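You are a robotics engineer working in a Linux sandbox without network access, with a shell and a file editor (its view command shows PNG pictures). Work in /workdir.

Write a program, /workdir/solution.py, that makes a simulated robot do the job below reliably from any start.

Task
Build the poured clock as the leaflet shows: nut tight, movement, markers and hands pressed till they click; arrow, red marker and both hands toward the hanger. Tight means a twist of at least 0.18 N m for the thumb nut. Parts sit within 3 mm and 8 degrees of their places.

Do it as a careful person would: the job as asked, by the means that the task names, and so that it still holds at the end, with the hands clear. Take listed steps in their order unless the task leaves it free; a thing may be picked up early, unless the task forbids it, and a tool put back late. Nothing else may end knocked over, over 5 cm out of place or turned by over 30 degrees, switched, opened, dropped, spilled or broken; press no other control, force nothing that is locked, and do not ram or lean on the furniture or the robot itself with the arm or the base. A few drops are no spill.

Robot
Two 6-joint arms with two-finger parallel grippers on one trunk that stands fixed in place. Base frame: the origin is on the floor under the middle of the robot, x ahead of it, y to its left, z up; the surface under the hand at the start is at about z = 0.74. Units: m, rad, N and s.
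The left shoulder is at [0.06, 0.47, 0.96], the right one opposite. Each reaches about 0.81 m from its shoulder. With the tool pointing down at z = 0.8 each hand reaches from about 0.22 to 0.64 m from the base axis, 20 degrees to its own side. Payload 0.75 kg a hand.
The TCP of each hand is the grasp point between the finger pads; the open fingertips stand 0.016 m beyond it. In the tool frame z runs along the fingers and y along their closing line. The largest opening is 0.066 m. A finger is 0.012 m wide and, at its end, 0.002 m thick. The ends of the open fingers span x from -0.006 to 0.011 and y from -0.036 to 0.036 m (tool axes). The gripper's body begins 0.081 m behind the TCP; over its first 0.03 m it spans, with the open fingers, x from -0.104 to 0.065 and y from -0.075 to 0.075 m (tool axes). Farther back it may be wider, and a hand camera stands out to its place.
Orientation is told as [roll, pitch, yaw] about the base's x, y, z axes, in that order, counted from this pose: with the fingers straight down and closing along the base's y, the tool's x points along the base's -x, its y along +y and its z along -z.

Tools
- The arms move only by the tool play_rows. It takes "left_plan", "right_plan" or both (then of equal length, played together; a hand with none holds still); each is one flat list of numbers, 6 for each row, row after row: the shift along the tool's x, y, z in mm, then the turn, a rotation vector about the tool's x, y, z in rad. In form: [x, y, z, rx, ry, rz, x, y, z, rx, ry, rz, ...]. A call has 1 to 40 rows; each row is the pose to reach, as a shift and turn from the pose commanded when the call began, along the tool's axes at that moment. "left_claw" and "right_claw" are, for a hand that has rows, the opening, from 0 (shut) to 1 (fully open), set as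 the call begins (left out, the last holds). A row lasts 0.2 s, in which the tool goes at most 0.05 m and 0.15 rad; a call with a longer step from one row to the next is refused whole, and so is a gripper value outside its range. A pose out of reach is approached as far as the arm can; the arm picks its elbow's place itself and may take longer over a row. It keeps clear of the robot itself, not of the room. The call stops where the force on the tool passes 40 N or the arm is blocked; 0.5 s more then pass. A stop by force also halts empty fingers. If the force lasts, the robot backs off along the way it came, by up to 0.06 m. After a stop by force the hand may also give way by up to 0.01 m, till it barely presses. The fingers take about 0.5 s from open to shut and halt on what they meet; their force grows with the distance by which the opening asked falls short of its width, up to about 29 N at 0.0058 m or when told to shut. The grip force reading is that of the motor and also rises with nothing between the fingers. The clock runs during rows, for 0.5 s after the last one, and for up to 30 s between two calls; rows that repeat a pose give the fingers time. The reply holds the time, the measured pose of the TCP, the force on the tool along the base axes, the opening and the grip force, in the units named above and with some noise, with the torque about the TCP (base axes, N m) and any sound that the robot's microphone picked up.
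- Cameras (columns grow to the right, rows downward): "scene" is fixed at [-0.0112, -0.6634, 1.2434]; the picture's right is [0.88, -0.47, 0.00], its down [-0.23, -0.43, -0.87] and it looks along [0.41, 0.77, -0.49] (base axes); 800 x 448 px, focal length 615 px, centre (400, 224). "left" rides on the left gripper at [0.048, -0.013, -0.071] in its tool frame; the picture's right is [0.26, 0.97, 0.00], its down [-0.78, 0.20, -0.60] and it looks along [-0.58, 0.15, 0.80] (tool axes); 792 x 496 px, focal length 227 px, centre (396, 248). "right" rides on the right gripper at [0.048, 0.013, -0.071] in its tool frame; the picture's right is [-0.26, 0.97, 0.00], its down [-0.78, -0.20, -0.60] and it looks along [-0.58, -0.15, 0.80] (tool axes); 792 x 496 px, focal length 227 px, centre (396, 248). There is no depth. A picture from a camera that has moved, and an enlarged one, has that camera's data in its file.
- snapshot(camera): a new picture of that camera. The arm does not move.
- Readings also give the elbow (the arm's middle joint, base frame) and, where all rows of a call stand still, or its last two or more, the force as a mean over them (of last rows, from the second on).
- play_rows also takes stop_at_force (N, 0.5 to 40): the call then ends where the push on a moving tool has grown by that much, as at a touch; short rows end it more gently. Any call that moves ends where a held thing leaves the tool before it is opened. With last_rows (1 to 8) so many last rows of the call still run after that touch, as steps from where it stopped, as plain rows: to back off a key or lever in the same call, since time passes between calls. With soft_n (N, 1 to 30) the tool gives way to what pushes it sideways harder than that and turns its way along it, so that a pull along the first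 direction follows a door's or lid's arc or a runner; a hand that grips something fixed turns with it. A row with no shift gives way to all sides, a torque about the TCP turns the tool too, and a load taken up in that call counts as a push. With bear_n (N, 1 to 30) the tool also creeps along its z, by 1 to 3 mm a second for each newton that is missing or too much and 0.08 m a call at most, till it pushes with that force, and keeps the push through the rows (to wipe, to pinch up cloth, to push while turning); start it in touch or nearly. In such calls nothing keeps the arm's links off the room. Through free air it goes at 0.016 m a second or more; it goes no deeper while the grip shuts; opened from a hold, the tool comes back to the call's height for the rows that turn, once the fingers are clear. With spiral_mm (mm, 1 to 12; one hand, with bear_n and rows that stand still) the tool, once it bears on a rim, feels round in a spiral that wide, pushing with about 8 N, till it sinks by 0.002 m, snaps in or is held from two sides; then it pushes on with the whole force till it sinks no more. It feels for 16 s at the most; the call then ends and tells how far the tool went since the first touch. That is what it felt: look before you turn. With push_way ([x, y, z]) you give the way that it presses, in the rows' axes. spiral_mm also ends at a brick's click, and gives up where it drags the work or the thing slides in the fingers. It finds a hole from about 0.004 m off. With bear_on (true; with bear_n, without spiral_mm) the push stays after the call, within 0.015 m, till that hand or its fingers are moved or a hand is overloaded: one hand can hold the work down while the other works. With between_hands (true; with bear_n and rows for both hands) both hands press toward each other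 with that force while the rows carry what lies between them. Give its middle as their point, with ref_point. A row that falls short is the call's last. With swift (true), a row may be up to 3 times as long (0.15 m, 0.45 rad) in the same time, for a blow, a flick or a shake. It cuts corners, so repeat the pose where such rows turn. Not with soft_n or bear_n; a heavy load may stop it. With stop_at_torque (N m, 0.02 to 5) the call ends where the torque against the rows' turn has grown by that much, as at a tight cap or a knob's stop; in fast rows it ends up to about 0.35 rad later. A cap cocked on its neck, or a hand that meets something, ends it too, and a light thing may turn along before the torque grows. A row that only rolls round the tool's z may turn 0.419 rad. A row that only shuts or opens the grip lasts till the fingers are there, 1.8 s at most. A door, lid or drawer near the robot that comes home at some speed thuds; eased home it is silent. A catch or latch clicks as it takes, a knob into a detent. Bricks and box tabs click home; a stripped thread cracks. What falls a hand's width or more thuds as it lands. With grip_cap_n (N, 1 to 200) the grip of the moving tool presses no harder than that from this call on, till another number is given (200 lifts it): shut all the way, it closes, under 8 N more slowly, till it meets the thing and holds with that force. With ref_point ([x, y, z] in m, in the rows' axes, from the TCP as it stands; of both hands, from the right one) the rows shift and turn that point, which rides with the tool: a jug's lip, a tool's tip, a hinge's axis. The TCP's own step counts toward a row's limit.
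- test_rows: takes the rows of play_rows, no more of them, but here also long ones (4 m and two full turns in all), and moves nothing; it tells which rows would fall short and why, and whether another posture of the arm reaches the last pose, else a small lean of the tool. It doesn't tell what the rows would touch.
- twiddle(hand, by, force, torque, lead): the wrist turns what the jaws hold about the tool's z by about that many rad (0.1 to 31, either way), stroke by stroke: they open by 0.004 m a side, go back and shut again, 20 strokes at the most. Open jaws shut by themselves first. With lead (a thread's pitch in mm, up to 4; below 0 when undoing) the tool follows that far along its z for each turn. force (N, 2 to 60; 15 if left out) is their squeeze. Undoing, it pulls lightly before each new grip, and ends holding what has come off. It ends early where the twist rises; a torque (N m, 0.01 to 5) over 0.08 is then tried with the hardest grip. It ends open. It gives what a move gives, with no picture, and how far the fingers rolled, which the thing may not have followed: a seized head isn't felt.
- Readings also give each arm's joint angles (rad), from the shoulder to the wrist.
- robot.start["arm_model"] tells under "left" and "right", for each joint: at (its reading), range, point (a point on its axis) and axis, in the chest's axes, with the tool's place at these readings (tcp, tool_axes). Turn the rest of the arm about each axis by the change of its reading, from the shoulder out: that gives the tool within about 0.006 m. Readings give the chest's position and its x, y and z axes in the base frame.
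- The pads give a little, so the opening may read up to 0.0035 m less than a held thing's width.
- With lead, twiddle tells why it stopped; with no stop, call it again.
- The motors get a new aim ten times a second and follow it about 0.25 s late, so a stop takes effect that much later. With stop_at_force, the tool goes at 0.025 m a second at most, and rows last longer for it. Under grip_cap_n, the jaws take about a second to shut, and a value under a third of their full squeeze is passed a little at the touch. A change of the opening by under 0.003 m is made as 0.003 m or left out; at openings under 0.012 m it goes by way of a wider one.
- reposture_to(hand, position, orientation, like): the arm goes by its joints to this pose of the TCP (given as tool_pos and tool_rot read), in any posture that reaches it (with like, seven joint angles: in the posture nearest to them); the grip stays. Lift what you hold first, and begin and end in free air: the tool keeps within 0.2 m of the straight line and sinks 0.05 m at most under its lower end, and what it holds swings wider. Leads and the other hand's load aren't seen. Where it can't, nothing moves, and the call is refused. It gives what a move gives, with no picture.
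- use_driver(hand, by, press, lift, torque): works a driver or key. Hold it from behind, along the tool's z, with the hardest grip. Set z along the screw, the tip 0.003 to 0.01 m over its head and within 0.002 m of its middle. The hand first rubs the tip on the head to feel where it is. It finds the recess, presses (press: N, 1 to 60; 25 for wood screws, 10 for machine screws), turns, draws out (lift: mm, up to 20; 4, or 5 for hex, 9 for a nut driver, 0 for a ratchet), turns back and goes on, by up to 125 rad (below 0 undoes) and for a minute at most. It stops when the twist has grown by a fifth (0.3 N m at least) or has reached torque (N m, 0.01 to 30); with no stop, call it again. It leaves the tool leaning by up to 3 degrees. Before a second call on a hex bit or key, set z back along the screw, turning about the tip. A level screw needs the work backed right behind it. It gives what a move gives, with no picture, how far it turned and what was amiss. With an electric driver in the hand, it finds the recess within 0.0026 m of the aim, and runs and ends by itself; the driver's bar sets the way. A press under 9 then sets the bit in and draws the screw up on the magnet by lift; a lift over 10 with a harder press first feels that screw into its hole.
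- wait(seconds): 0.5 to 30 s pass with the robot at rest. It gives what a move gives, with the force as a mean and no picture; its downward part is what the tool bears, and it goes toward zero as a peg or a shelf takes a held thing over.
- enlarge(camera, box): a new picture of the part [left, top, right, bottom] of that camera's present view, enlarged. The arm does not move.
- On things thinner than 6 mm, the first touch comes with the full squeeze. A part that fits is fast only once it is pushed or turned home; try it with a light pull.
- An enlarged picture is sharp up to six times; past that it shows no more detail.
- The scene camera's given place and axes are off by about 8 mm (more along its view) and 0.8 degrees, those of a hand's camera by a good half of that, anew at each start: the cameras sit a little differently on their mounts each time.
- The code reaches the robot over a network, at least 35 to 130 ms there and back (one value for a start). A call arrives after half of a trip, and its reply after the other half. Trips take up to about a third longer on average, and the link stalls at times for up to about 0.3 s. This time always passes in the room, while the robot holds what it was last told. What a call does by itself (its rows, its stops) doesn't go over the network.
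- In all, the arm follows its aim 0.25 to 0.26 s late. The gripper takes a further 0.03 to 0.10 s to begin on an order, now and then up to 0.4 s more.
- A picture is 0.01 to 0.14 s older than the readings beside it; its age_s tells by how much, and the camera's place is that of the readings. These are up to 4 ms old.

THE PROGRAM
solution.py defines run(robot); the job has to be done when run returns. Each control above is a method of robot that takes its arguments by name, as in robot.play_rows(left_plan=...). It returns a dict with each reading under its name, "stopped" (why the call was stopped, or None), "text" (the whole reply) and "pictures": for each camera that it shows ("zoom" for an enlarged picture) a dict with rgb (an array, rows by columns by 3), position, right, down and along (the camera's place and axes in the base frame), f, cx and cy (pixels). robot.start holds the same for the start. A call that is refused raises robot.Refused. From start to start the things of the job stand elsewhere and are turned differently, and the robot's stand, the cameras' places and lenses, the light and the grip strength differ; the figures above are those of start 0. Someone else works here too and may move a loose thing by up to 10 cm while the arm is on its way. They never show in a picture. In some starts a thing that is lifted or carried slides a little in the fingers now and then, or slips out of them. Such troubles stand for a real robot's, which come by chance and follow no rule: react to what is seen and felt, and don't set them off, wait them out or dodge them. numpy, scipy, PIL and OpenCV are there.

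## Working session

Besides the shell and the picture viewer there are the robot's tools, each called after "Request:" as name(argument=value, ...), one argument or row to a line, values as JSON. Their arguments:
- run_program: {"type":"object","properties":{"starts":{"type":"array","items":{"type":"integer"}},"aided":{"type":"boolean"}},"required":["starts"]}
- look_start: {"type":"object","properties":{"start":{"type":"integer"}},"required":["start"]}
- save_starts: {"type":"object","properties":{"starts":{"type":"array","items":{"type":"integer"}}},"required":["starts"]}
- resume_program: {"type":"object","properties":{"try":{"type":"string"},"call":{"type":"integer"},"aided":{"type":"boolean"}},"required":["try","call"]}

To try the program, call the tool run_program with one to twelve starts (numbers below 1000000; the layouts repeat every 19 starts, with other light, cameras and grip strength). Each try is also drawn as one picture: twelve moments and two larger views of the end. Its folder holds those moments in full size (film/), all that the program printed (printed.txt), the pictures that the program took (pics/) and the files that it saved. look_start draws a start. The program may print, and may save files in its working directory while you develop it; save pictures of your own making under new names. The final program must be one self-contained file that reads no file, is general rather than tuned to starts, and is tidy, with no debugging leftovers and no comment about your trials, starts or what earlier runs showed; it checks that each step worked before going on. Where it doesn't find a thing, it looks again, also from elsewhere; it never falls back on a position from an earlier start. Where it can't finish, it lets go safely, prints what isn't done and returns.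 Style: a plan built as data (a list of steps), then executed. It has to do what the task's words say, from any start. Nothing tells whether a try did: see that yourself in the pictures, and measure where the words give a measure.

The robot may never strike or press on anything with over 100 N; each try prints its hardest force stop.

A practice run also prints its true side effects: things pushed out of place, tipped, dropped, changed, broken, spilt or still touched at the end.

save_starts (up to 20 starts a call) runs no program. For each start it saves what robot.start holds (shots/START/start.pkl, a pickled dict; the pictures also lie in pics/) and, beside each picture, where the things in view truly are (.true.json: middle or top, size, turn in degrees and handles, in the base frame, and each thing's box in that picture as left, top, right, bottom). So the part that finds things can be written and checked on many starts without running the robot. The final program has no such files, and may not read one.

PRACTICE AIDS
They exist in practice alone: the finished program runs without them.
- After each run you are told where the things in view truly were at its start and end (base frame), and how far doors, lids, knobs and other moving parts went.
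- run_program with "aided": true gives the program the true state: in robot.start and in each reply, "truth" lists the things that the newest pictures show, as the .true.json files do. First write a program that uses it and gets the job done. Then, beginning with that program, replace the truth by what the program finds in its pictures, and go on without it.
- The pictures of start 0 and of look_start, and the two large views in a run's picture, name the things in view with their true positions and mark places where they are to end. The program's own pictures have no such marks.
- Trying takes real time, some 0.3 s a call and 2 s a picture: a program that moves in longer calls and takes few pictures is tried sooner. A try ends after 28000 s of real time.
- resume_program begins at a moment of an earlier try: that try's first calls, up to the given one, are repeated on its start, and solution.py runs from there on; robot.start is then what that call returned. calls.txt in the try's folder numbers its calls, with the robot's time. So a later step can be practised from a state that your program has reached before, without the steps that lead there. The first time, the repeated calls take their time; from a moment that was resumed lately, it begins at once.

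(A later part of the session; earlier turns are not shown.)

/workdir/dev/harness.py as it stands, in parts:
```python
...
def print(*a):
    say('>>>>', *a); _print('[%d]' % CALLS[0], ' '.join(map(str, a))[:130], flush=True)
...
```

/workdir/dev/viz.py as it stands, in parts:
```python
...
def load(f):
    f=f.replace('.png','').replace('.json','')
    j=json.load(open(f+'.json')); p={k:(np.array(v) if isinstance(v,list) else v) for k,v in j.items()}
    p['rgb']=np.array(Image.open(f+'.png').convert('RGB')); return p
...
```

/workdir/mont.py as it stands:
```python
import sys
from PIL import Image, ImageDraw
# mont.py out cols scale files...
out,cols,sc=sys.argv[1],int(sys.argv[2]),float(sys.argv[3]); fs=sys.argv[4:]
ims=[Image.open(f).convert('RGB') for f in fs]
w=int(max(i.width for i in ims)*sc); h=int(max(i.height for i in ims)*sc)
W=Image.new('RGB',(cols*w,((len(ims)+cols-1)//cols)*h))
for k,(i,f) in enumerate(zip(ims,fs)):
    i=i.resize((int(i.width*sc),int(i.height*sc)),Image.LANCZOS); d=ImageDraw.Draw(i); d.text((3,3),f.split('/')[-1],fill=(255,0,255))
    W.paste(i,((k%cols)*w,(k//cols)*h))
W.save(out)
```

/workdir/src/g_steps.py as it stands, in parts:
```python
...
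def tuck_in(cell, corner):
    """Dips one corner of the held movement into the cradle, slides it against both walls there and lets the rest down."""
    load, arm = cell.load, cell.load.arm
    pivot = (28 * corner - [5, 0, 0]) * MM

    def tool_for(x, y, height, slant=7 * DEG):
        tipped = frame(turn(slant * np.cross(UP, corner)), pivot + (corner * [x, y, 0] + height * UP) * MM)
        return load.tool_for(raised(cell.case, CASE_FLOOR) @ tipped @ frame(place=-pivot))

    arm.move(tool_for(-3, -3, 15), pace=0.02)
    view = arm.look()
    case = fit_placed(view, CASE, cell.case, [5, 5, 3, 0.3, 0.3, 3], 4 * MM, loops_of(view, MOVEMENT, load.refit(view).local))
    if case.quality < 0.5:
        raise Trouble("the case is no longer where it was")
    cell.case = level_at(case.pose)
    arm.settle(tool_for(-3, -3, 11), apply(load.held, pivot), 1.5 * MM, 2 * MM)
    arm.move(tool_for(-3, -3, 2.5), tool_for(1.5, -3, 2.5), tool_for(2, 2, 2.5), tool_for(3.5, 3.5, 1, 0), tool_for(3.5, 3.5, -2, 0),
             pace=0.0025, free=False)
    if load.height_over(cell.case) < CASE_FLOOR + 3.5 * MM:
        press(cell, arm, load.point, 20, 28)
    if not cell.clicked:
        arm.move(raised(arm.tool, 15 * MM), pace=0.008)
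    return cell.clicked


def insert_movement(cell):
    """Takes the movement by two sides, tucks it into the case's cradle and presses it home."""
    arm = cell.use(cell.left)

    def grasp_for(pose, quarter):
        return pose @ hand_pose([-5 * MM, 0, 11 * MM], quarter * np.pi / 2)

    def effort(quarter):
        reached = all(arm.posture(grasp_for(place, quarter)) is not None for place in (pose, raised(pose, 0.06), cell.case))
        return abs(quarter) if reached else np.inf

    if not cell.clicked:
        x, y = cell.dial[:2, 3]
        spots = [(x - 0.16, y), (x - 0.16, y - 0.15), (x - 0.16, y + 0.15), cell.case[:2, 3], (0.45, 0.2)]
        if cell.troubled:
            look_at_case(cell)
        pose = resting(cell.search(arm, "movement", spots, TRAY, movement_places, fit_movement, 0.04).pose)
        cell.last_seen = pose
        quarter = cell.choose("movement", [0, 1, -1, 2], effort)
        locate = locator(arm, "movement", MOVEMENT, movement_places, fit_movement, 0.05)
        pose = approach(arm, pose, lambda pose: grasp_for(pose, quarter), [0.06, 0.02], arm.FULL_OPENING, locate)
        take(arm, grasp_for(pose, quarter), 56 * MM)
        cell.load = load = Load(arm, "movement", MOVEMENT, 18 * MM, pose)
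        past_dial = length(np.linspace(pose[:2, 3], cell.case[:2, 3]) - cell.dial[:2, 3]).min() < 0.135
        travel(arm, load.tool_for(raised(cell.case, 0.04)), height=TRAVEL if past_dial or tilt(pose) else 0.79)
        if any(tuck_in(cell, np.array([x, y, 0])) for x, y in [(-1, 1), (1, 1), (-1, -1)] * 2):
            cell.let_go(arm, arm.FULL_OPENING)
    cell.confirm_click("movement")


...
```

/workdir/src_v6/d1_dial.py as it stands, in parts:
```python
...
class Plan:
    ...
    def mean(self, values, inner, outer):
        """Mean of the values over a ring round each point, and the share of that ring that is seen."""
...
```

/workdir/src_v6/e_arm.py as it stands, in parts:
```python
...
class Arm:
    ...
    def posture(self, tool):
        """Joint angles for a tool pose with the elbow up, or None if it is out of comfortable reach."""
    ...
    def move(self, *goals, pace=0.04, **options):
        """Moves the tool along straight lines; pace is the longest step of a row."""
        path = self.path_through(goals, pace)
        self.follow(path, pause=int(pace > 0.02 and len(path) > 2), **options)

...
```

```bash
cd /workdir && for s in 40 41 42 46; do echo == $s; sed -n '/STEP 3/,/STEP 4/p' runs/038_start$s/log.txt | cut -c1-190 | grep -E "TUCK|tucked|TEST|push|snap|>>>>|refit"; done
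```

```text
== 40
[48 72s]     refit [-0.   0.4  0.8] mm [0.  0.8 0. ] deg q0.79 n133
[51 77s]       tucked   [-3.6  1.   0.1] tilt 0.2 h-0.0 F[-5.1, 7.5, 6.4] w54.9
[52 77s]     refit [ 0.1  0.  -0.2] mm [-0.1 -0.1 -0.1] deg q0.87 n147
[52 77s]    TEST [-0.  -0.5  0.6] mm [ 0.1  0.2 -0.2] deg case moved [-3.7  1.5 -0.3] mm [ 0.3 -0.   0.3] deg q0.93 (0, [0.749, 0.803])
[53 78s]     TUCK [-1  1  0] False
[55 79s]     refit [0.3 0.  5.7] mm [-0.1  1.2 -0.3] deg q0.88 n148
[58 85s]       tucked   [2.  1.4 4.1] tilt 0.8 h0.1 F[-0.5, -0.6, 12.8] w54.9
[59 86s]     TUCK [1 1 0] False
[61 87s]     refit [-0.2 -0.5 -1.1] mm [ 1.9 -0.4 -0.1] deg q0.82 n137
[66 94s]       tucked   [-0.6 -3.   0.8] tilt 0.3 h0.4 F[1.6, -2.1, 10.2] w54.9
[67 94s]     refit [ 0.1  0.1 -0.1] mm [-0.3  0.2 -0.1] deg q0.84 n141
[67 94s]    TEST [-0.  -0.4  0.5] mm [ 0.4  0.5 -0.1] deg case moved [-0.7 -2.5  0.4] mm [0.3 0.  0.6] deg q0.93 (0, [0.749, 0.803])
[68 95s]     TUCK [-1 -1  0] False
[70 96s]     refit [-0.  -0.1  0.1] mm [ 0.3 -0.2  0.1] deg q0.79 n134
[74 103s]       tucked   [-1.3 -2.3  5. ] tilt 1.1 h-0.1 F[-6.1, 8.7, 10.3] w54.9
[75 104s]     TUCK [-1  1  0] False
[77 105s]     refit [ 0.1  0.  -0.3] mm [-0.1  0.5 -0. ] deg q0.89 n150
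[79 109s]       tucked   [1.1 2.5 0.6] tilt 0.3 h0.2 F[-6.2, 9.9, 6.8] w54.9
[80 109s]     refit [ 0.   0.  -0.1] mm [-0.1 -0.1  0. ] deg q0.79 n133
[80 109s]    TEST [ 0.6 -0.1  0.6] mm [-0.1  0.   0.1] deg case moved [0.6 2.7 0.1] mm [ 0.3 -0.   0.1] deg q0.93 (1, [0.749, 0.803])
[81 110s]     TUCK [1 1 0] False
[83 112s]     refit [-0.1 -0.1  0. ] mm [ 0.2 -0.1 -0. ] deg q0.79 n134
[85 116s]       tucked   [-0.8 -3.   0.5] tilt 0.2 h0.3 F[-0.4, 0.1, 10.5] w54.9
[86 116s]     refit [ 0.1  0.1 -0.1] mm [-0.2  0.2  0.1] deg q0.85 n144
[86 116s]    TEST [-0.  -0.4  0.5] mm [0.3 0.4 0.1] deg case moved [-0.9 -2.5  0.1] mm [ 0.3 -0.   0.1] deg q0.93 (0, [0.749, 0.803])
[87 117s]     TUCK [-1 -1  0] False
[87 117s] >>>> press the movement into the case: the movement does not click home
[88 120s] >>>> the movement could not be put back: stopped in row 8 (left hand): the held thing left the tool; the commanded pose is now the measured one
[115 150s]     refit [-1.  -0.5  0.3] mm [ 0.1  0.6 -0. ] deg q0.79 n152
[118 155s]       tucked   [-3.3  0.5  0.7] tilt 0.3 h-0.1 F[-4.4, 8.9, 6.4] w54.9
[119 155s]     refit [ 0.7  0.1 -0.7] mm [-0.5  0.1  0.2] deg q0.77 n149
[119 155s]    TEST [-0.2 -0.1  1.4] mm [ 0.  -0.6 -0.1] deg case moved [-3.3  1.2 -0. ] mm [ 0.4 -0.1 -0.1] deg q0.91 (1, [0.749, 0.804])
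[120 157s]    !! play_rows snap None
[120 157s]       push 20  [-3.5  1.3  0. ] tilt 0.5 h-0.0 F[-2.0, 3.0, -1.5] w54.9
[120 157s]     TUCK [-1  1  0] True
[122 159s] >>>> end; sim 159 real 263 s
== 41
[49 74s]     refit [-0.8 -0.2  1.3] mm [0.6 0.6 0.1] deg q0.82 n137
[51 79s]       tucked   [-2.4  1.   0.2] tilt 0.2 h0.1 F[-4.7, 8.6, 5.5] w54.9
[52 79s]     refit [ 0.   0.1 -0.2] mm [-0.3 -0.  -0.1] deg q0.78 n131
[52 79s]    TEST [ 0.3 -0.2  0.7] mm [ 0.   0.  -0.2] deg case moved [-2.8  1.3 -0.3] mm [-0.1 -0.1  0.3] deg q0.91 (1, [0.749, 0.803])
[53 80s]     TUCK [-1  1  0] False
[55 81s]     refit [-0.  -0.1  0.1] mm [0.2 0.1 0. ] deg q0.80 n135
[57 86s]       tucked   [ 3.  -1.1  5.8] tilt 0.8 h-0.2 F[-4.5, 7.0, 11.7] w54.9
[58 87s]     TUCK [1 1 0] False
[60 88s]     refit [ 0.2 -0.   0. ] mm [0.  0.6 0.1] deg q0.74 n124
[62 93s]       tucked   [-0.7 -2.   0.2] tilt 0.3 h0.1 F[0.7, 0.2, 12.0] w54.9
[63 93s]     refit [ 0.   0.  -0.2] mm [-0.1 -0.  -0.1] deg q0.81 n136
[63 93s]    TEST [ 0.1 -0.2  0.5] mm [0.3 0.2 0. ] deg case moved [-0.9 -1.8 -0. ] mm [-0.1 -0.2  0.2] deg q0.88 (1, [0.748, 0.803])
[64 94s]     TUCK [-1 -1  0] False
[66 95s]     refit [-0.2 -0.   0.4] mm [ 0.1  0.1 -0.1] deg q0.80 n133
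[68 100s]       tucked   [-2.7  1.2 -0.2] tilt 0.2 h0.3 F[-4.1, 7.2, 6.2] w54.9
[69 100s]     refit [ 0.2  0.  -0.4] mm [-0.2 -0.1  0.1] deg q0.83 n138
[69 100s]    TEST [-0.1 -0.2  0.9] mm [ 0.1 -0.2  0.1] deg case moved [-2.8  1.4 -0.6] mm [-0.1 -0.2  0. ] deg q0.93 (1, [0.749, 0.803])
[70 101s]     TUCK [-1  1  0] False
[72 102s]     refit [-0.1 -0.   0.2] mm [ 0.1  0.2 -0.1] deg q0.83 n139
[74 107s]       tucked   [ 3.2 -0.5  5.8] tilt 0.7 h-0.3 F[-5.2, 8.9, 9.7] w54.9
[75 108s]     TUCK [1 1 0] False
[77 109s]     refit [ 0.1 -0.  -0. ] mm [0.1 0.3 0.1] deg q0.80 n134
[79 114s]       tucked   [-0.8 -2.6  0.2] tilt 0.0 h0.2 F[-1.1, 1.5, 9.4] w54.9
[80 114s]     refit [ 0.1  0.  -0.2] mm [ 0.  -0.  -0.1] deg q0.87 n145
[80 114s]    TEST [-0.  -0.3  0.6] mm [ 0.  -0.  -0.2] deg case moved [-0.8 -2.3 -0.2] mm [-0.1 -0.2  0.4] deg q0.90 (1, [0.749, 0.803])
[81 115s]     TUCK [-1 -1  0] False
[81 115s] >>>> press the movement into the case: the movement does not click home
[105 145s]     refit [-0.3 -1.   0.7] mm [ 0.6  0.3 -0. ] deg q0.75 n140
[107 150s]       tucked   [-2.8  0.5  0.9] tilt 0.3 h0.1 F[-6.6, 7.4, 6.0] w54.9
[108 150s]     refit [ 0.7 -0.1 -0.7] mm [-0.2  0.1  0.8] deg q0.74 n142
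[108 150s]    TEST [ 0.1 -0.   1.4] mm [-0.  -0.4 -0.8] deg case moved [-3.2  1.1  0.2] mm [-0.  -0.3  0. ] deg q0.89 (1, [0.749, 0.803])
[109 152s]    !! play_rows snap None
[109 152s]       push 20  [-3.   1.5  0.1] tilt 0.4 h-0.8 F[1.2, -2.3, -0.7] w54.9
[109 152s]     TUCK [-1  1  0] True
[111 154s] >>>> end; sim 154 real 257 s
== 42
[48 63s] >>>> press the movement into the case: the movement is no longer where it was
[70 89s]     refit [ 1.  -1.   1.5] mm [0.7 0.7 0. ] deg q0.69 n128
[73 94s]       tucked   [-2.  -0.4  2.8] tilt 0.6 h-0.1 F[-0.1, 0.0, 9.2] w55.0
[74 94s]     refit [ 0.5  0.2 -1.2] mm [-1.7 -1.9  0.8] deg q0.46 n87
[74 94s]    TEST [ 0.2 -0.1  4.2] mm [-1.6 -2.6 -1.1] deg case moved [-2.3  0.3 -0.2] mm [-0.2  0.1  0.2] deg q0.93 (7, [0.748, 0.809])
[75 95s]     TUCK [-1  1  0] False
[77 96s]     refit [-2.1 -0.2  1.1] mm [ 1.2 -3.6 -1. ] deg q0.55 n103
[80 102s]       tucked   [1.4 1.9 0.3] tilt 0.4 h-0.1 F[-5.1, 8.6, 5.9] w55.0
[81 102s]     refit [ 0.  -0.2 -0.3] mm [ 0.7 -1.   0.2] deg q0.74 n136
[81 102s]    TEST [ 0.8 -0.5  1. ] mm [-1.6  0.2 -0.1] deg case moved [ 0.4  2.3 -0.3] mm [-0.3  0.  -0.2] deg q0.83 (1, [0.749, 0.804])
[82 103s]     TUCK [1 1 0] False
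[84 104s]     refit [-0.1  0.1  0.3] mm [-0.1  0.1  0.1] deg q0.87 n161
[85 108s]       tucked   [-0.4 -2.4  0.2] tilt 0.3 h0.2 F[1.1, -1.2, 11.9] w55.0
[86 108s]     refit [ 0.2 -0.1 -0.3] mm [ 0. -0.  0.] deg q0.74 n137
[86 108s]    TEST [ 0.4 -0.4  0.6] mm [0.2 0.2 0. ] deg case moved [-0.9 -1.9 -0.1] mm [-0.3  0.   0.1] deg q0.81 (1, [0.749, 0.803])
[87 110s]     TUCK [-1 -1  0] False
[89 111s]     refit [-0.3  0.1 -0.1] mm [-0.1 -0.6 -0.3] deg q0.71 n130
[91 116s]       tucked   [-3.3  0.6  0.9] tilt 0.1 h0.2 F[-5.5, 11.0, 7.1] w55.0
[92 116s]     refit [-0.2 -0.1  0.3] mm [0.1 0.  0.3] deg q0.79 n147
[92 116s]    TEST [-2.5  1.2  2.1] mm [-0.   0.  -1.4] deg case moved [-0.8 -0.7 -1.5] mm [0.1 0.2 1.3] deg q0.35 (1, [0.749, 0.803])
[93 117s]     TUCK [-1  1  0] False
[95 118s]     refit [ 0.  -0.  -0.1] mm [-0.  -0.4  0.1] deg q0.74 n136
[98 123s]       tucked   [2.6 0.7 5.1] tilt 0.7 h-0.1 F[-7.4, 11.1, 11.6] w55.0
[99 124s]     TUCK [1 1 0] False
[101 126s]     refit [ 0.2 -0.  -0.2] mm [ 0.3 -1.  -0.1] deg q0.86 n159
[103 130s]       tucked   [-0.7 -2.9  0.7] tilt 0.4 h0.2 F[-0.6, -1.3, 10.3] w55.0
[104 130s]     refit [ 0.7 -0.2 -0.9] mm [-0.2 -0.1  1.1] deg q0.69 n131
[104 130s]    TEST [0.1 0.2 1.6] mm [ 0.3  0.2 -1.1] deg case moved [-1.2 -2.7  0.1] mm [-0.2  0.1  0.2] deg q0.81 (1, [0.749, 0.803])
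[105 132s]    !! play_rows snap None
[105 132s]       push 20  [-1.3 -2.3  0.8] tilt 0.5 h-0.8 F[0.8, -1.8, 0.9] w55.0
[105 132s]     TUCK [-1 -1  0] True
[107 134s] >>>> end; sim 134 real 237 s
== 46
[53 65s]     refit [-0.3  0.7  0.2] mm [0.5 0.5 0.1] deg q0.81 n133
[55 69s]       tucked   [ 0.9 -3.4  5.5] tilt 1.2 h0.1 F[-6.2, 7.8, 14.7] w55.0
[56 70s]     TUCK [-1  1  0] False
[58 71s]     refit [ 0.3 -0.  -0. ] mm [ 0.1  1.2 -0.1] deg q0.84 n139
[60 75s]       tucked   [3.  0.9 5.5] tilt 0.6 h0.3 F[-7.4, 7.3, 16.7] w55.0
[61 76s]     TUCK [1 1 0] False
[63 77s]     refit [ 0.1 -0.1 -0.1] mm [0.1 0.4 0.2] deg q0.88 n146
[65 82s]       tucked   [-1.5 -3.2  0.4] tilt 0.4 h0.1 F[-2.6, 2.7, 9.7] w55.0
[66 82s]     refit [-0.   0.1 -0.1] mm [-0.2  0.1 -0.2] deg q0.90 n149
[66 82s]    TEST [-0.2  0.2  0.6] mm [ 0.6  0.1 -0.1] deg case moved [-1.4 -3.3 -0.2] mm [-0.2 -0.1  0.4] deg q0.92 (1, [0.748, 0.803])
[67 83s]     TUCK [-1 -1  0] False
[69 84s]     refit [-0.  -0.1  0.1] mm [ 0.2 -0.1  0. ] deg q0.81 n135
[71 88s]       tucked   [-2.3  1.1  0.3] tilt 0.3 h0.3 F[-5.2, 7.4, 6.8] w55.0
[72 88s]     refit [ 0.1  0.1 -0.2] mm [-0.2  0.1  0.2] deg q0.91 n150
[72 88s]    TEST [-0.  -0.   0.7] mm [ 0.  -0.   0.4] deg case moved [-2.4  1.1 -0.2] mm [-0.2 -0.  -0.3] deg q0.94 (1, [0.749, 0.803])
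[73 90s]     TUCK [-1  1  0] False
[75 90s]     refit [-0.  -0.   0.2] mm [ 0.1  0.1 -0.2] deg q0.84 n138
[78 96s]       tucked   [3.6 0.6 5.7] tilt 0.7 h0.3 F[-8.1, 10.5, 19.3] w55.0
[79 97s]     TUCK [1 1 0] False
[81 98s]     refit [ 0.1 -0.  -0. ] mm [0.  0.4 0.2] deg q0.87 n142
[83 102s]       tucked   [-1.4 -3.2  0. ] tilt 0.2 h-0.2 F[-0.9, 0.1, 13.1] w55.0
[84 102s]     refit [ 0.1  0.1 -0.2] mm [-0.1 -0.  -0.1] deg q0.88 n144
[84 102s]    TEST [ 0.3 -0.1  0.4] mm [ 0.2 -0.   0.1] deg case moved [-1.8 -3.1 -0.1] mm [-0.2 -0.  -0.1] deg q0.93 (1, [0.748, 0.803])
[85 103s]     TUCK [-1 -1  0] False
[85 103s] >>>> press the movement into the case: the movement does not click home
[108 132s]     refit [0.4 1.  0.1] mm [-0.   0.5  0.3] deg q0.77 n148
[111 137s]       tucked   [-2.7  0.3  0.4] tilt 0.3 h-0.3 F[-5.7, 6.3, 8.3] w55.0
[112 137s]     refit [ 0.6 -0.1 -0.7] mm [-0.1  0.   0.6] deg q0.80 n152
[112 137s]    TEST [-0.2 -0.2  1.2] mm [-0.2 -0.3 -0.7] deg case moved [-2.9  0.9 -0.1] mm [-0.1 -0.4 -0.2] deg q0.92 (1, [0.749, 0.803])
[113 138s]     TUCK [-1  1  0] False
[115 139s]     refit [-0.5  0.1  0.8] mm [ 0.2  0.2 -0.6] deg q0.76 n146
[117 144s]       tucked   [2.7 0.3 5.6] tilt 0.5 h0.1 F[-6.6, 8.7, 17.9] w55.0
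[118 145s]     TUCK [1 1 0] False
[120 146s]     refit [ 0.1  0.1 -0.2] mm [-0.2 -0.4 -0. ] deg q0.80 n154
[122 150s]       tucked   [-0.5 -3.7  0. ] tilt 0.1 h0.2 F[1.7, -2.7, 10.5] w55.0
[123 150s]     refit [ 0.4 -0.1 -0.6] mm [-0.1 -0.1  0.5] deg q0.81 n155
[123 150s]    TEST [-0.1 -0.1  0.9] mm [-0.  -0.1 -0.6] deg case moved [-0.7 -3.2 -0.2] mm [-0.1 -0.3  0.4] deg q0.89 (0, [0.749, 0.803])
[124 152s]    !! play_rows snap None
[124 152s]       push 20  [-0.6 -3.1 -0.1] tilt 0.1 h-0.2 F[0.5, -1.0, -0.1] w55.0
[124 152s]     TUCK [-1 -1  0] True
[126 154s] >>>> end; sim 154 real 267 s
```

```bash
cd /workdir && python3 - <<'E'
p='src/g_steps.py'; s=open(p).read()
s=s.replace("[(-1, 1), (1, 1), (-1, -1)] * 2","[(-1, -1), (1, -1), (-1, 1)] * 2")
s=s.replace("    arm.move(tool_for(-3, -3, 15), pace=0.02)\n","    if arm.posture(tool_for(2, 2, 2.5)) is None:\n        return False\n    arm.move(tool_for(-3, -3, 15), pace=0.02)\n")
open(p,'w').write(s)
E
sed -n '/STEP 8/,/STEP 9/p' runs/037_start51/log.txt | grep -v "dial \[" | cut -c1-200 | tail -42; echo; sed -n '/STEP 22/,$p' runs/037_start48/log.txt | cut -c1-260 | head -30
```

```text
[132 174s] ==== STEP 8 tighten the thumb nut
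[135 185s]    spot thumb nut [-0.5 -0.   2.8] mm [0.1 0.  0.2] deg q0.83 | true thumb nut [0.337, -0.014] h147 t0 z[0.784, 0.793]
[135 185s]    nut [-0.5 -0.  11.8] twist -0.11
[143 199s]    spot thumb nut [-0.2 -0.  -0.1] mm [-0.2  0.  -0.6] deg q0.78 | true thumb nut [0.337, -0.014] h-148 t0 z[0.782, 0.791]
[143 199s]    nut [-0.2 -0.  10.7] twist -0.13
[150 210s]    spot thumb nut [-0.1 -0.1  0. ] mm [-0.2  0.1  3.3] deg q0.81 | true thumb nut [0.337, -0.014] h-102 t0 z[0.781, 0.79]
[150 210s]    nut [-0.1 -0.1  9.7] twist -0.11
[157 220s]    spot thumb nut [-0.1  0.  -0.1] mm [-0.1 -0.1 -1. ] deg q0.78 | true thumb nut [0.337, -0.013] h-58 t0 z[0.78, 0.789]
[157 220s]    nut [-0.1  0.   8.6] twist -0.08
[164 232s]    spot thumb nut [-0.3  0.   0.1] mm [-0.2  0.2  1.9] deg q0.76 | true thumb nut [0.336, -0.012] h-13 t0 z[0.779, 0.788]
[164 232s]    nut [-0.3  0.   7.7] twist -0.04
[175 247s]    spot thumb nut [-0.4  0.1 -0.3] mm [-0.2  0.  -1.7] deg q0.80 | true thumb nut [0.336, -0.011] h32 t0 z[0.778, 0.787]
[175 247s]    nut [-0.3  0.1  6.4] twist -0.11
[182 258s]    spot thumb nut [-0.4  0.1 -0.1] mm [-0.2  0.2  2.3] deg q0.76 | true thumb nut [0.336, -0.013] h77 t0 z[0.777, 0.786]
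[182 258s]    nut [-0.4  0.1  5.4] twist -0.05
[186 267s]    !! play_rows None stopped in row 23 (left hand): the torque grew by the amount asked; the commanded pose is now the measured one
[190 272s]    spot thumb nut [-0.6  0.2 -0.2] mm [ 0.   0.3 -0.4] deg q0.73 | true thumb nut [0.336, -0.013] h132 t0 z[0.776, 0.785]
[190 272s]    nut [-0.6  0.2  4.2] twist -0.09
[195 278s]    !! play_rows None stopped in row 5 (left hand): the torque grew by the amount asked; the commanded pose is now the measured one
[202 284s]    !! play_rows None stopped in row 1 (left hand): the held thing left the tool; the commanded pose is now the measured one
[207 287s]    nip False friction 0.125 twists [0.07, 0.09, 0.18, 0.15, -0.1, 0.03, 0.11, 0.07, 0.11, 0.09]
[210 290s]    spot thumb nut [-0.5 -0.4  0.6] mm [ 0.4 -0.1 -1.3] deg q0.90 | true thumb nut [0.337, -0.001] h130 t0 z[0.776, 0.785]
[210 290s]    nut [-0.5 -0.4  4.6] twist -0.16
[215 295s] >>>> tighten the thumb nut: the fingers missed the nut
[217 298s]    recovered
[221 309s]    spot thumb nut [-0.6  0.1 -4.5] mm [0.2 0.1 0.7] deg q0.76 | true thumb nut [0.337, 0.013] h129 t0 z[0.776, 0.785]
[221 309s]    nut [-0.6  0.1  4.5] twist -0.09
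[226 314s]    !! play_rows None stopped in row 2 (left hand): the torque grew by the amount asked; the commanded pose is now the measured one
[235 321s]    nip True friction 0.15 twists [-0.13, 0.1, -0.01, 0.34, 0.48, 0.1, 0.03, 0.37, 0.47, 0.46]
[238 324s] ==== STEP 9 press on the red marker

[568 721s] ==== STEP 22 press on the minute hand
[568 721s]    hold right pitch 0 first 10 last 33 cost 0.0
[570 725s] >>>> press on the minute hand: the minute hand is no longer where it was
[572 727s]    recovered
[575 732s]     dial [327.   -9.7 770.6] h23.9 t0.3 | [-0.1 -0.6 -1.6] mm [ 0.2 -0.3  1.4] deg n380
[577 734s]     dial [326.9  -9.9 771.2] h23.9 t0.4 | [-0.1 -0.2  0.5] mm [ 0.1  0.  -0. ] deg n234
[577 734s]    spot minute hand None q0.17 
[580 740s]    survey [ 0.5128 -0.3245  0.744 ] [('minute h', 512, -324, 742, 0)]
[580 740s]    hold right pitch 8 first 50 last 74 cost 0.5
[582 744s] >>>> press on the minute hand: the minute hand is no longer where it was
[584 747s]    recovered
[587 752s]     dial [326.9  -9.2 770.8] h23.9 t0.5 | [-0.   0.7 -0.3] mm [ 0.4 -0.3  0.1] deg n386
[589 754s]     dial [326.9 -10.  771.2] h23.9 t0.4 | [ 0.1 -0.8  0.4] mm [-0.1 -0.1 -0.1] deg n230
[589 754s]    spot minute hand None q0.15 
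[592 760s]    survey [ 0.5129 -0.3249  0.744 ] [('minute h', 513, -324, 742, 0)]
[592 760s]    hold right pitch 0 first -30 last -6 cost 0.5
[596 768s]    located [ 512.3 -323.1  742.2] h101.1 t0.0 moved [-0.7  1.4 -0.1] | true quarter marker [0.348, -0.09] h-180 t0 z[0.772, 0.783]
[600 772s]    take [ 0.2  0.1 -0.6] mm [0.  0.3 0.2] deg F[1.9, 0.0, 0.5] w12.5
[602 778s]     refit [-0.9 -0.   0.3] mm [-0.3 -0.6 -0.2] deg q0.83 n40
[602 778s]     dial [326.7  -9.5 772.3] h22.6 t0.2 | [-0.2  0.6  1.1] mm [-0.2  0.5 -1.3] deg n179
[606 781s]       lined    [ 1.2  1.9 12.2] tilt 1.6 h-0.1 F[3.8, 5.3, -0.9] w12.5
[607 782s]       lower 4  [ 0.  -0.3  4.2] tilt 1.1 h-0.0 F[-0.2, 0.8, 3.4] w12.5
[608 783s]       push 8   [-0.3 -0.6  0.5] tilt 1.1 h-0.0 F[0.5, 2.1, 8.9] w12.5
[608 783s]     PECK minute hand True
[609 785s]    !! play_rows snap None
[609 785s]       push 20  [ 0.2 -0.6 -0.6] tilt 1.1 h-0.1 F[1.7, 1.1, -1.1] w12.5
[611 787s] >>>> The clock is built.
[612 790s] >>>> end; sim 790 real 1324 s
```

```bash
cd /workdir && python3 - <<'E'
import pickle
L=pickle.load(open('runs/037_start51/log.pkl','rb'))
for n,name,a,r in L:
    if 189<=n<=236 and 'left_tool_pos' in r:
        print(n,name[:6],{k[:9]:(round(v,2) if isinstance(v,float) else v if 'plan' not in k else len(v)//6) for k,v in a.items() if k not in('position','orientation','hand')}, r['left_tool_pos'], 'j6 %.2f'%r['left_joint angles'][6], 'w',r.get('left_width'), r.get('left_force'), r['left_ft_torque'][2])
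E
ls runs/037_start48/pics | awk -F_ '$1>=690 && $1<=760' | grep png | tr '\n' ' '; grep -n "^56[89]\|^57\|^58" runs/037_start48/calls.txt | cut -c1-100 | head -20
```

```text
189 play_r {'left_plan': 13} [0.3358, -0.0148, 0.7921] j6 2.74 w 0.0359 [4.4, -7.1, -0.6] -0.09
191 play_r {'left_plan': 1} [0.3356, -0.0136, 0.7954] j6 2.75 w 0.0359 [5.3, -8.0, -3.6] -0.05
192 play_r {'left_plan': 1} [0.3352, -0.0136, 0.7931] j6 2.75 w 0.0359 [-1.1, 1.1, 1.9] 0.0
193 play_r {'left_plan': 1, 'grip_cap_': 200, 'left_claw': 0.0} [0.3356, -0.0138, 0.7929] j6 2.75 w 0.0241 [4.2, -8.3, 6.2] 0.13
194 play_r {'left_plan': 1} [0.3357, -0.0137, 0.7929] j6 2.75 w 0.0241 [1.0, -1.3, 16.2] 0.13
195 play_r {'left_plan': 23, 'stop_at_t': 0.15} [0.3268, -0.0197, 0.7918] j6 1.70 w 0.0187 [1.2, -1.3, 2.2] -0.51
196 repost {} [0.3262, -0.0201, 0.7918] j6 1.70 w 0.0166 [-4.4, 7.5, -2.0] -0.02
197 play_r {'left_plan': 1} [0.3263, -0.0201, 0.7916] j6 1.70 w 0.0164 [-2.3, 4.4, 19.4] 0.04
198 play_r {'left_plan': 1} [0.3249, -0.0195, 0.7917] j6 1.61 w 0.0143 [-2.1, 2.3, 21.4] 0.07
199 play_r {'left_plan': 1} [0.3226, -0.0187, 0.7913] j6 1.51 w 0.0097 [-4.7, 4.0, 23.2] 0.09
200 play_r {'left_plan': 1} [0.3219, -0.0178, 0.7914] j6 1.41 w 0.0084 [-2.4, 3.1, 24.0] 0.18
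201 play_r {'left_plan': 1} [0.3211, -0.0173, 0.7916] j6 1.31 w 0.0071 [-8.7, 11.6, 23.1] 0.15
202 play_r {'left_plan': 1} [0.3197, -0.0177, 0.7906] j6 1.28 w 0.0 [0.3, -1.4, 2.7] -0.1
203 repost {} [0.3193, -0.0177, 0.7915] j6 1.28 w 0.0 [-5.2, 8.1, -0.6] 0.03
204 play_r {'left_plan': 1} [0.3202, -0.0194, 0.7914] j6 1.19 w 0.0 [3.1, -5.2, -0.3] 0.11
205 play_r {'left_plan': 1} [0.3198, -0.0195, 0.7909] j6 1.08 w 0.0 [4.0, -8.3, 0.1] 0.07
206 play_r {'left_plan': 1} [0.3191, -0.019, 0.7909] j6 0.98 w 0.0 [-1.3, 0.4, -1.0] 0.11
207 play_r {'left_plan': 1} [0.3189, -0.0187, 0.7909] j6 0.88 w 0.0 [0.7, -2.1, 0.0] 0.09
208 play_r {'left_plan': 1, 'left_claw': 0.55} [0.3167, -0.0193, 0.7911] j6 0.88 w 0.0359 [-1.2, 2.7, 0.1] -0.01
209 play_r {'left_plan': 5} [0.318, -0.0216, 0.7915] j6 2.73 w 0.0361 [-0.8, 2.6, -1.2] -0.16
211 play_r {'left_plan': 1} [0.3318, -0.0072, 0.7951] j6 2.75 w 0.0359 [4.9, -11.5, -2.8] -0.07
212 play_r {'left_plan': 1} [0.3413, 0.0029, 0.7911] j6 2.77 w 0.0359 [-3.2, 6.6, 1.3] -0.09
213 play_r {'left_plan': 1} [0.3374, -0.003, 0.7973] j6 2.75 w 0.0359 [3.7, -7.9, -2.8] 0.1
214 play_r {'left_plan': 1} [0.3364, -0.0026, 0.7953] j6 2.75 w 0.0359 [0.4, -2.3, 2.3] 0.06
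215 play_r {'left_plan': 1, 'grip_cap_': 200, 'left_claw': 0.0} [0.3355, -0.0037, 0.7947] j6 2.75 w 0.0 [-1.1, -0.6, 4.3] 0.07
216 play_r {'left_plan': 1, 'left_claw': 0.45} [0.3357, -0.0036, 0.7947] j6 2.75 w 0.03 [-0.2, -0.2, 0.5] -0.07
217 play_r {'left_plan': 4} [0.3361, -0.0039, 0.8625] j6 2.75 w 0.03 [0.2, 0.2, -4.1] -0.13
218 play_r {'left_plan': 24} [0.379, 0.004, 0.9104] j6 -0.05 w 0.03 [-8.7, 13.0, -2.0] 0.1
220 play_r {'left_plan': 26, 'left_claw': 0.64} [0.3362, 0.014, 0.8245] j6 2.75 w 0.042 [0.1, -0.9, 3.3] -0.09
222 play_r {'left_plan': 3, 'left_claw': 0.55} [0.3372, 0.0138, 0.7926] j6 2.75 w 0.0359 [-0.8, -0.7, 3.1] 0.08
223 play_r {'left_plan': 1} [0.336, 0.0141, 0.7947] j6 2.75 w 0.0359 [0.0, -0.8, -4.6] 0.03
224 play_r {'left_plan': 1, 'grip_cap_': 200, 'left_claw': 0.0} [0.3364, 0.0148, 0.7952] j6 2.74 w 0.0231 [0.2, -0.2, 0.1] -0.06
225 play_r {'left_plan': 1} [0.3369, 0.0146, 0.795] j6 2.75 w 0.0231 [0.8, -1.4, 15.1] 0.07
226 play_r {'left_plan': 23, 'stop_at_t': 0.15} [0.3363, 0.0127, 0.7935] j6 2.68 w 0.0231 [0.1, -0.4, 0.0] -0.13
227 repost {} [0.3359, 0.0134, 0.7934] j6 2.68 w 0.0231 [-0.8, 0.4, -0.6] 0.1
228 play_r {'left_plan': 1} [0.3361, 0.0134, 0.7933] j6 2.68 w 0.0231 [-0.2, -0.3, 16.2] -0.01
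229 play_r {'left_plan': 1} [0.336, 0.0129, 0.7916] j6 2.60 w 0.0233 [1.4, -2.6, 15.8] 0.34
230 play_r {'left_plan': 1} [0.3356, 0.0127, 0.7916] j6 2.50 w 0.0233 [3.1, -5.3, 16.8] 0.48
231 play_r {'left_plan': 1} [0.3349, 0.012, 0.7914] j6 2.39 w 0.0231 [-1.1, 0.8, 16.0] 0.1
232 play_r {'left_plan': 1} [0.3318, 0.0073, 0.7916] j6 2.29 w 0.0185 [1.3, -7.3, 13.1] 0.03
233 play_r {'left_plan': 1} [0.3308, 0.0064, 0.7915] j6 2.20 w 0.0168 [-3.3, 0.9, 14.5] 0.37
234 play_r {'left_plan': 1} [0.3298, 0.0063, 0.7913] j6 2.11 w 0.0168 [0.1, -7.9, 16.9] 0.47
235 play_r {'left_plan': 1} [0.3288, 0.0069, 0.7913] j6 2.00 w 0.0168 [-5.6, 1.7, 16.9] 0.46
236 play_r {'left_plan': 1} [0.3286, 0.0069, 0.7914] j6 2.00 w 0.0168 [-1.3, 3.8, -0.4] 0.03
57:57 77.7 s play_rows
58:58 78.7 s play_rows
568:568 721.3 s play_rows
569:569 724.6 s play_rows
570:570 724.6 s enlarge
571:571 725.6 s play_rows
572:572 727.2 s play_rows
573:573 729.2 s play_rows
574:574 732.2 s play_rows
575:575 732.2 s enlarge
576:576 734.2 s play_rows
577:577 734.3 s enlarge
578:578 738.2 s play_rows
579:579 739.9 s play_rows
580:580 740.0 s enlarge
581:581 744.5 s play_rows
582:582 744.5 s enlarge
583:583 745.6 s play_rows
584:584 747.2 s play_rows
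585:585 749.1 s play_rows
```

```bash
cd /workdir && python3 - <<'E'
import pickle,glob,numpy as np
free=[]
for f in sorted(glob.glob('runs/037_start*')+glob.glob('runs/031_start*')):
    try: L=pickle.load(open(f+'/log.pkl','rb'))
    except: continue
    out=[]
    for n,name,a,r in L:
        p=a.get('left_plan')
        if p and 'stop_at_torque' in a:
            if r['stopped']: out.append('|S%d j%.1f T%.2f w%.1f|'%(len(p)//6,r['left_joint angles'][6],r['left_ft_torque'][2],r['left_width']*1e3))
            else: free.append(r['left_ft_torque'][2])
        elif p and len(p)==6 and abs(p[5]-0.1)<1e-9: out.append('%.2f/%.1f'%(r['left_ft_torque'][2],r['left_width']*1e3))
    if out: print(f[5:],' '.join(out))
print(np.mean(free),np.std(free),np.min(free),np.max(free),len(free))
E
ls runs/037_start48/pics | grep png | tail -12 | tr '\n' ' '
```

```text
031_start19 |S23 j-2.3 T-0.23 w23.0| |S23 j2.3 T-0.35 w23.0| 0.38/23.0 0.43/23.0 0.45/23.0 0.52/23.0
031_start21 |S23 j-2.0 T-0.26 w23.1| |S23 j2.6 T-0.31 w23.0| 0.37/23.0 0.36/23.0 0.47/23.0
031_start24 |S23 j-2.1 T-0.24 w23.1| |S23 j2.5 T-0.24 w23.1| 0.40/23.1 0.44/23.1
031_start27 |S23 j-2.0 T-0.26 w23.2| |S23 j2.6 T-0.20 w23.2| 0.27/23.2 0.27/23.2 0.35/23.2 0.38/23.2 0.56/23.2
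031_start31 |S23 j-2.1 T-0.30 w23.2| |S23 j2.6 T-0.26 w23.2| 0.32/23.2 0.35/23.2 0.42/23.2 0.47/23.2
031_start32 |S23 j-2.5 T-0.26 w23.0| |S23 j2.2 T-0.18 w23.0| 0.38/23.0 0.42/23.0 0.40/23.0
037_start40 |S23 j-2.2 T-0.21 w23.1| |S23 j2.4 T-0.25 w23.1| 0.38/23.1 0.33/23.1 0.43/23.1 0.48/23.1
037_start41 |S23 j-2.7 T-0.09 w23.2| |S23 j2.3 T-0.12 w23.6| 0.38/23.6 0.49/23.6
037_start42 |S23 j-2.4 T-0.32 w23.0| |S23 j2.3 T-0.29 w23.0| 0.38/23.0 0.51/23.4
037_start43 |S23 j2.7 T-0.24 w23.0| 0.30/23.0 0.32/23.0 0.35/23.0 0.49/23.0 0.42/23.0
037_start45 |S23 j2.7 T-0.15 w23.3| 0.38/23.3 0.40/23.3
037_start46 |S23 j-2.4 T-0.19 w23.3| |S23 j2.1 T-0.25 w23.1| 0.44/23.1 0.47/23.2
037_start47 |S23 j-2.4 T-0.36 w23.2| |S23 j2.2 T-0.39 w23.2| 0.43/23.2 0.52/23.2
037_start48 |S23 j-2.5 T-0.32 w23.0| |S23 j2.5 T-0.05 w23.5| 0.38/23.4 0.32/23.4 0.45/23.4
037_start49 |S23 j-2.5 T-0.23 w23.1| |S23 j2.5 T-0.28 w24.8| 0.24/24.1 0.14/23.8 0.45/23.4 0.55/23.1
037_start50 |S23 j-2.5 T-0.25 w23.0| |S23 j2.5 T-0.31 w25.0| 0.38/25.0 0.42/25.0
037_start51 |S23 j-2.6 T-0.27 w23.1| |S23 j1.7 T-0.51 w18.7| 0.07/14.3 0.09/9.7 0.18/8.4 0.15/7.1 -0.10/0.0 0.11/0.0 0.07/0.0 0.11/0.0 0.09/0.0 |S23 j2.7 T-0.13 w23.1| 0.34/23.3 0.48/23.3 0.10/23.1 0.03/18.5 0.37/16.8 0.47/16.8 0.46/16.8
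0.1070192307692308 0.04696315674777385 0.01 0.32 104
602_zoom.png 610_zoom.png 620_zoom.png 625_zoom.png 627_zoom.png 630_zoom.png 632_zoom.png 638_zoom.png 640_zoom.png 643_zoom.png 645_zoom.png 653_zoom.png 
```

```bash
cd /workdir && P=runs/037_start48/pics; python3 mont.py pics/m.png 3 0.65 $P/610_zoom.png $P/620_zoom.png $P/625_zoom.png $P/627_zoom.png $P/630_zoom.png $P/632_zoom.png $P/643_zoom.png $P/645_zoom.png $P/653_zoom.png
```

```text
(no output)
```

View /workdir/pics/m.png

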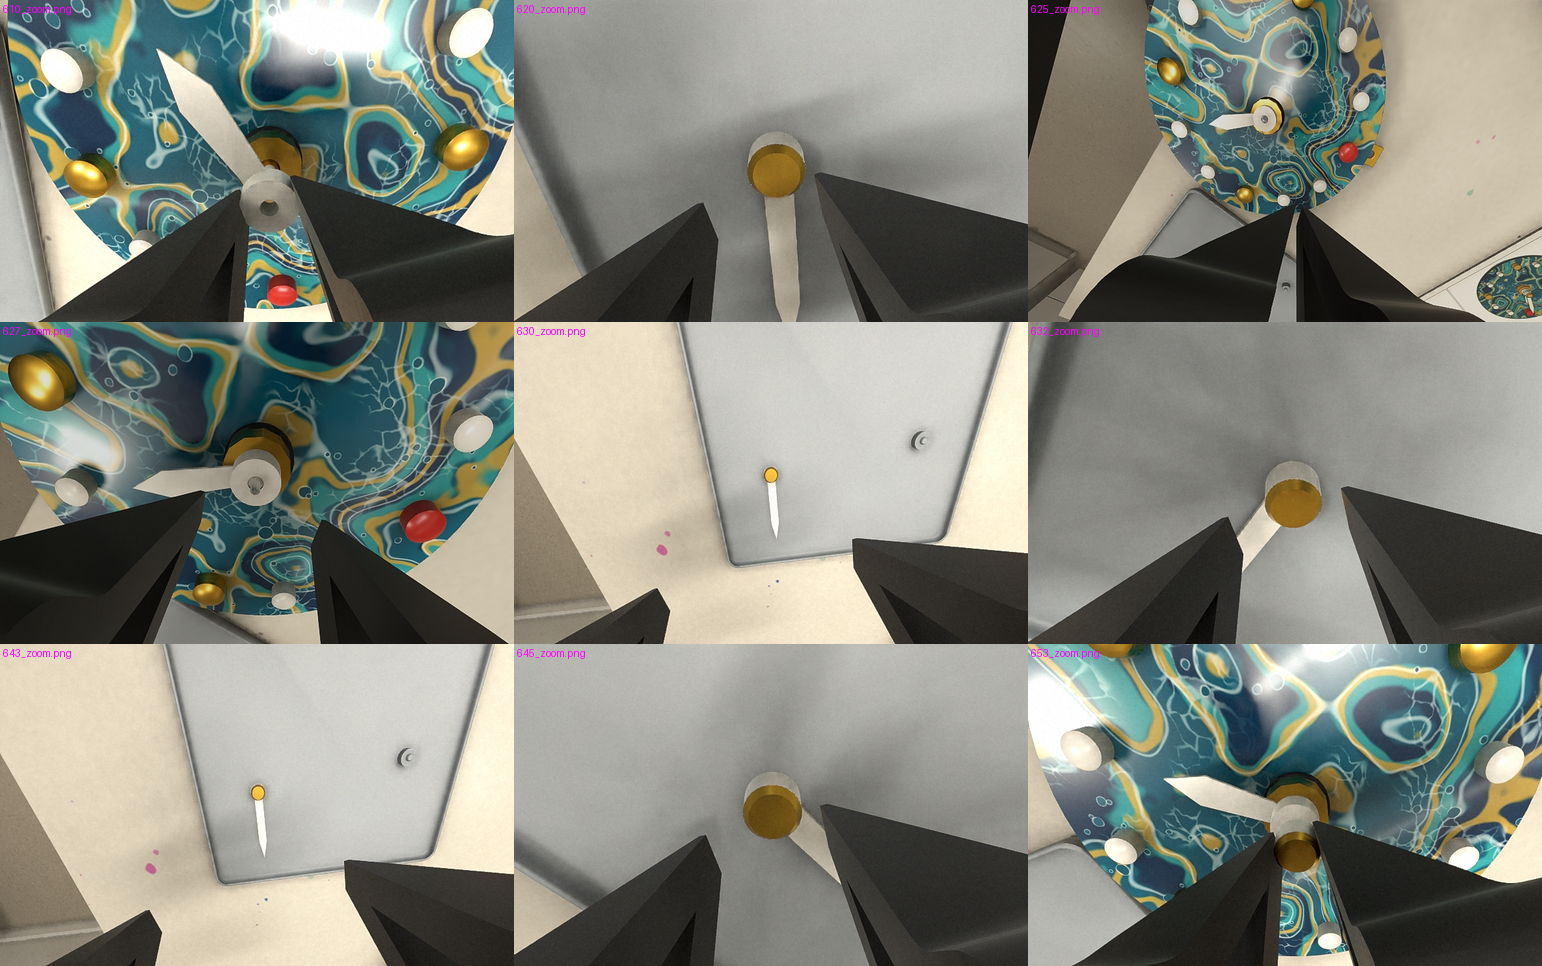

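```bash
cd /workdir; for d in runs/037_start*; do echo "$d $(sed -n '/STEP 21/,$p' $d/log.txt | grep -E 'located|hold' | sed -E 's/^\[[^]]*\] +//; s/ moved.*//; s/located \[[^]]*\]//; s/ t0.0//; s/cost.*//' | tr '\n' ' ')"; done; python3 mont.py pics/m.png 4 0.5 $(for d in runs/037_start*; do [ $d != runs/037_start44 ] && ls $d/ov_*.jpg | tail -1; done)
```

```text
runs/037_start40 hold right pitch 16 first 30 last 52   h0.6 hold right pitch 16 first 30 last 52   h0.6 
runs/037_start41 hold right pitch 16 first 40 last 52   h3.6 hold right pitch 16 first 50 last 63   h3.5 
runs/037_start42 hold right pitch 16 first 30 last 50   h3.6 hold right pitch 20 first 70 last 90   h3.7 
runs/037_start43 hold right pitch 12 first 30 last 52   h-0.0 hold right pitch 12 first 30 last 53   h0.0 
runs/037_start44 
runs/037_start45 hold right pitch 16 first 30 last 55   h-0.6 hold right pitch 24 first 70 last 95   h-0.4 
runs/037_start46 hold left pitch 28 first -30 last -0   h-2.2 hold right pitch 36 first 30 last 59  hold right pitch 28 first 10 last 39  hold left pitch 0 first 10 last 10   h-4.0  h24.6 
runs/037_start47 hold right pitch 16 first 20 last 43   h1.1 hold right pitch 12 first 30 last 54   h1.1 
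runs/037_start48 hold right pitch 0 first 10 last 33   h151.9 hold right pitch 0 first 10 last 33  hold right pitch 8 first 50 last 74  hold right pitch 0 first -30 last -6   h101.1 
runs/037_start49 hold right pitch 12 first 10 last 42   h-5.7 hold right pitch 12 first 0 last 33   h-5.7 
runs/037_start50 hold right pitch 24 first 20 last 41   h6.8 hold right pitch 24 first 70 last 91   h6.7 
runs/037_start51 hold right pitch 8 first 10 last 40   h3.3 hold right pitch 8 first 10 last 41   h3.4 
```

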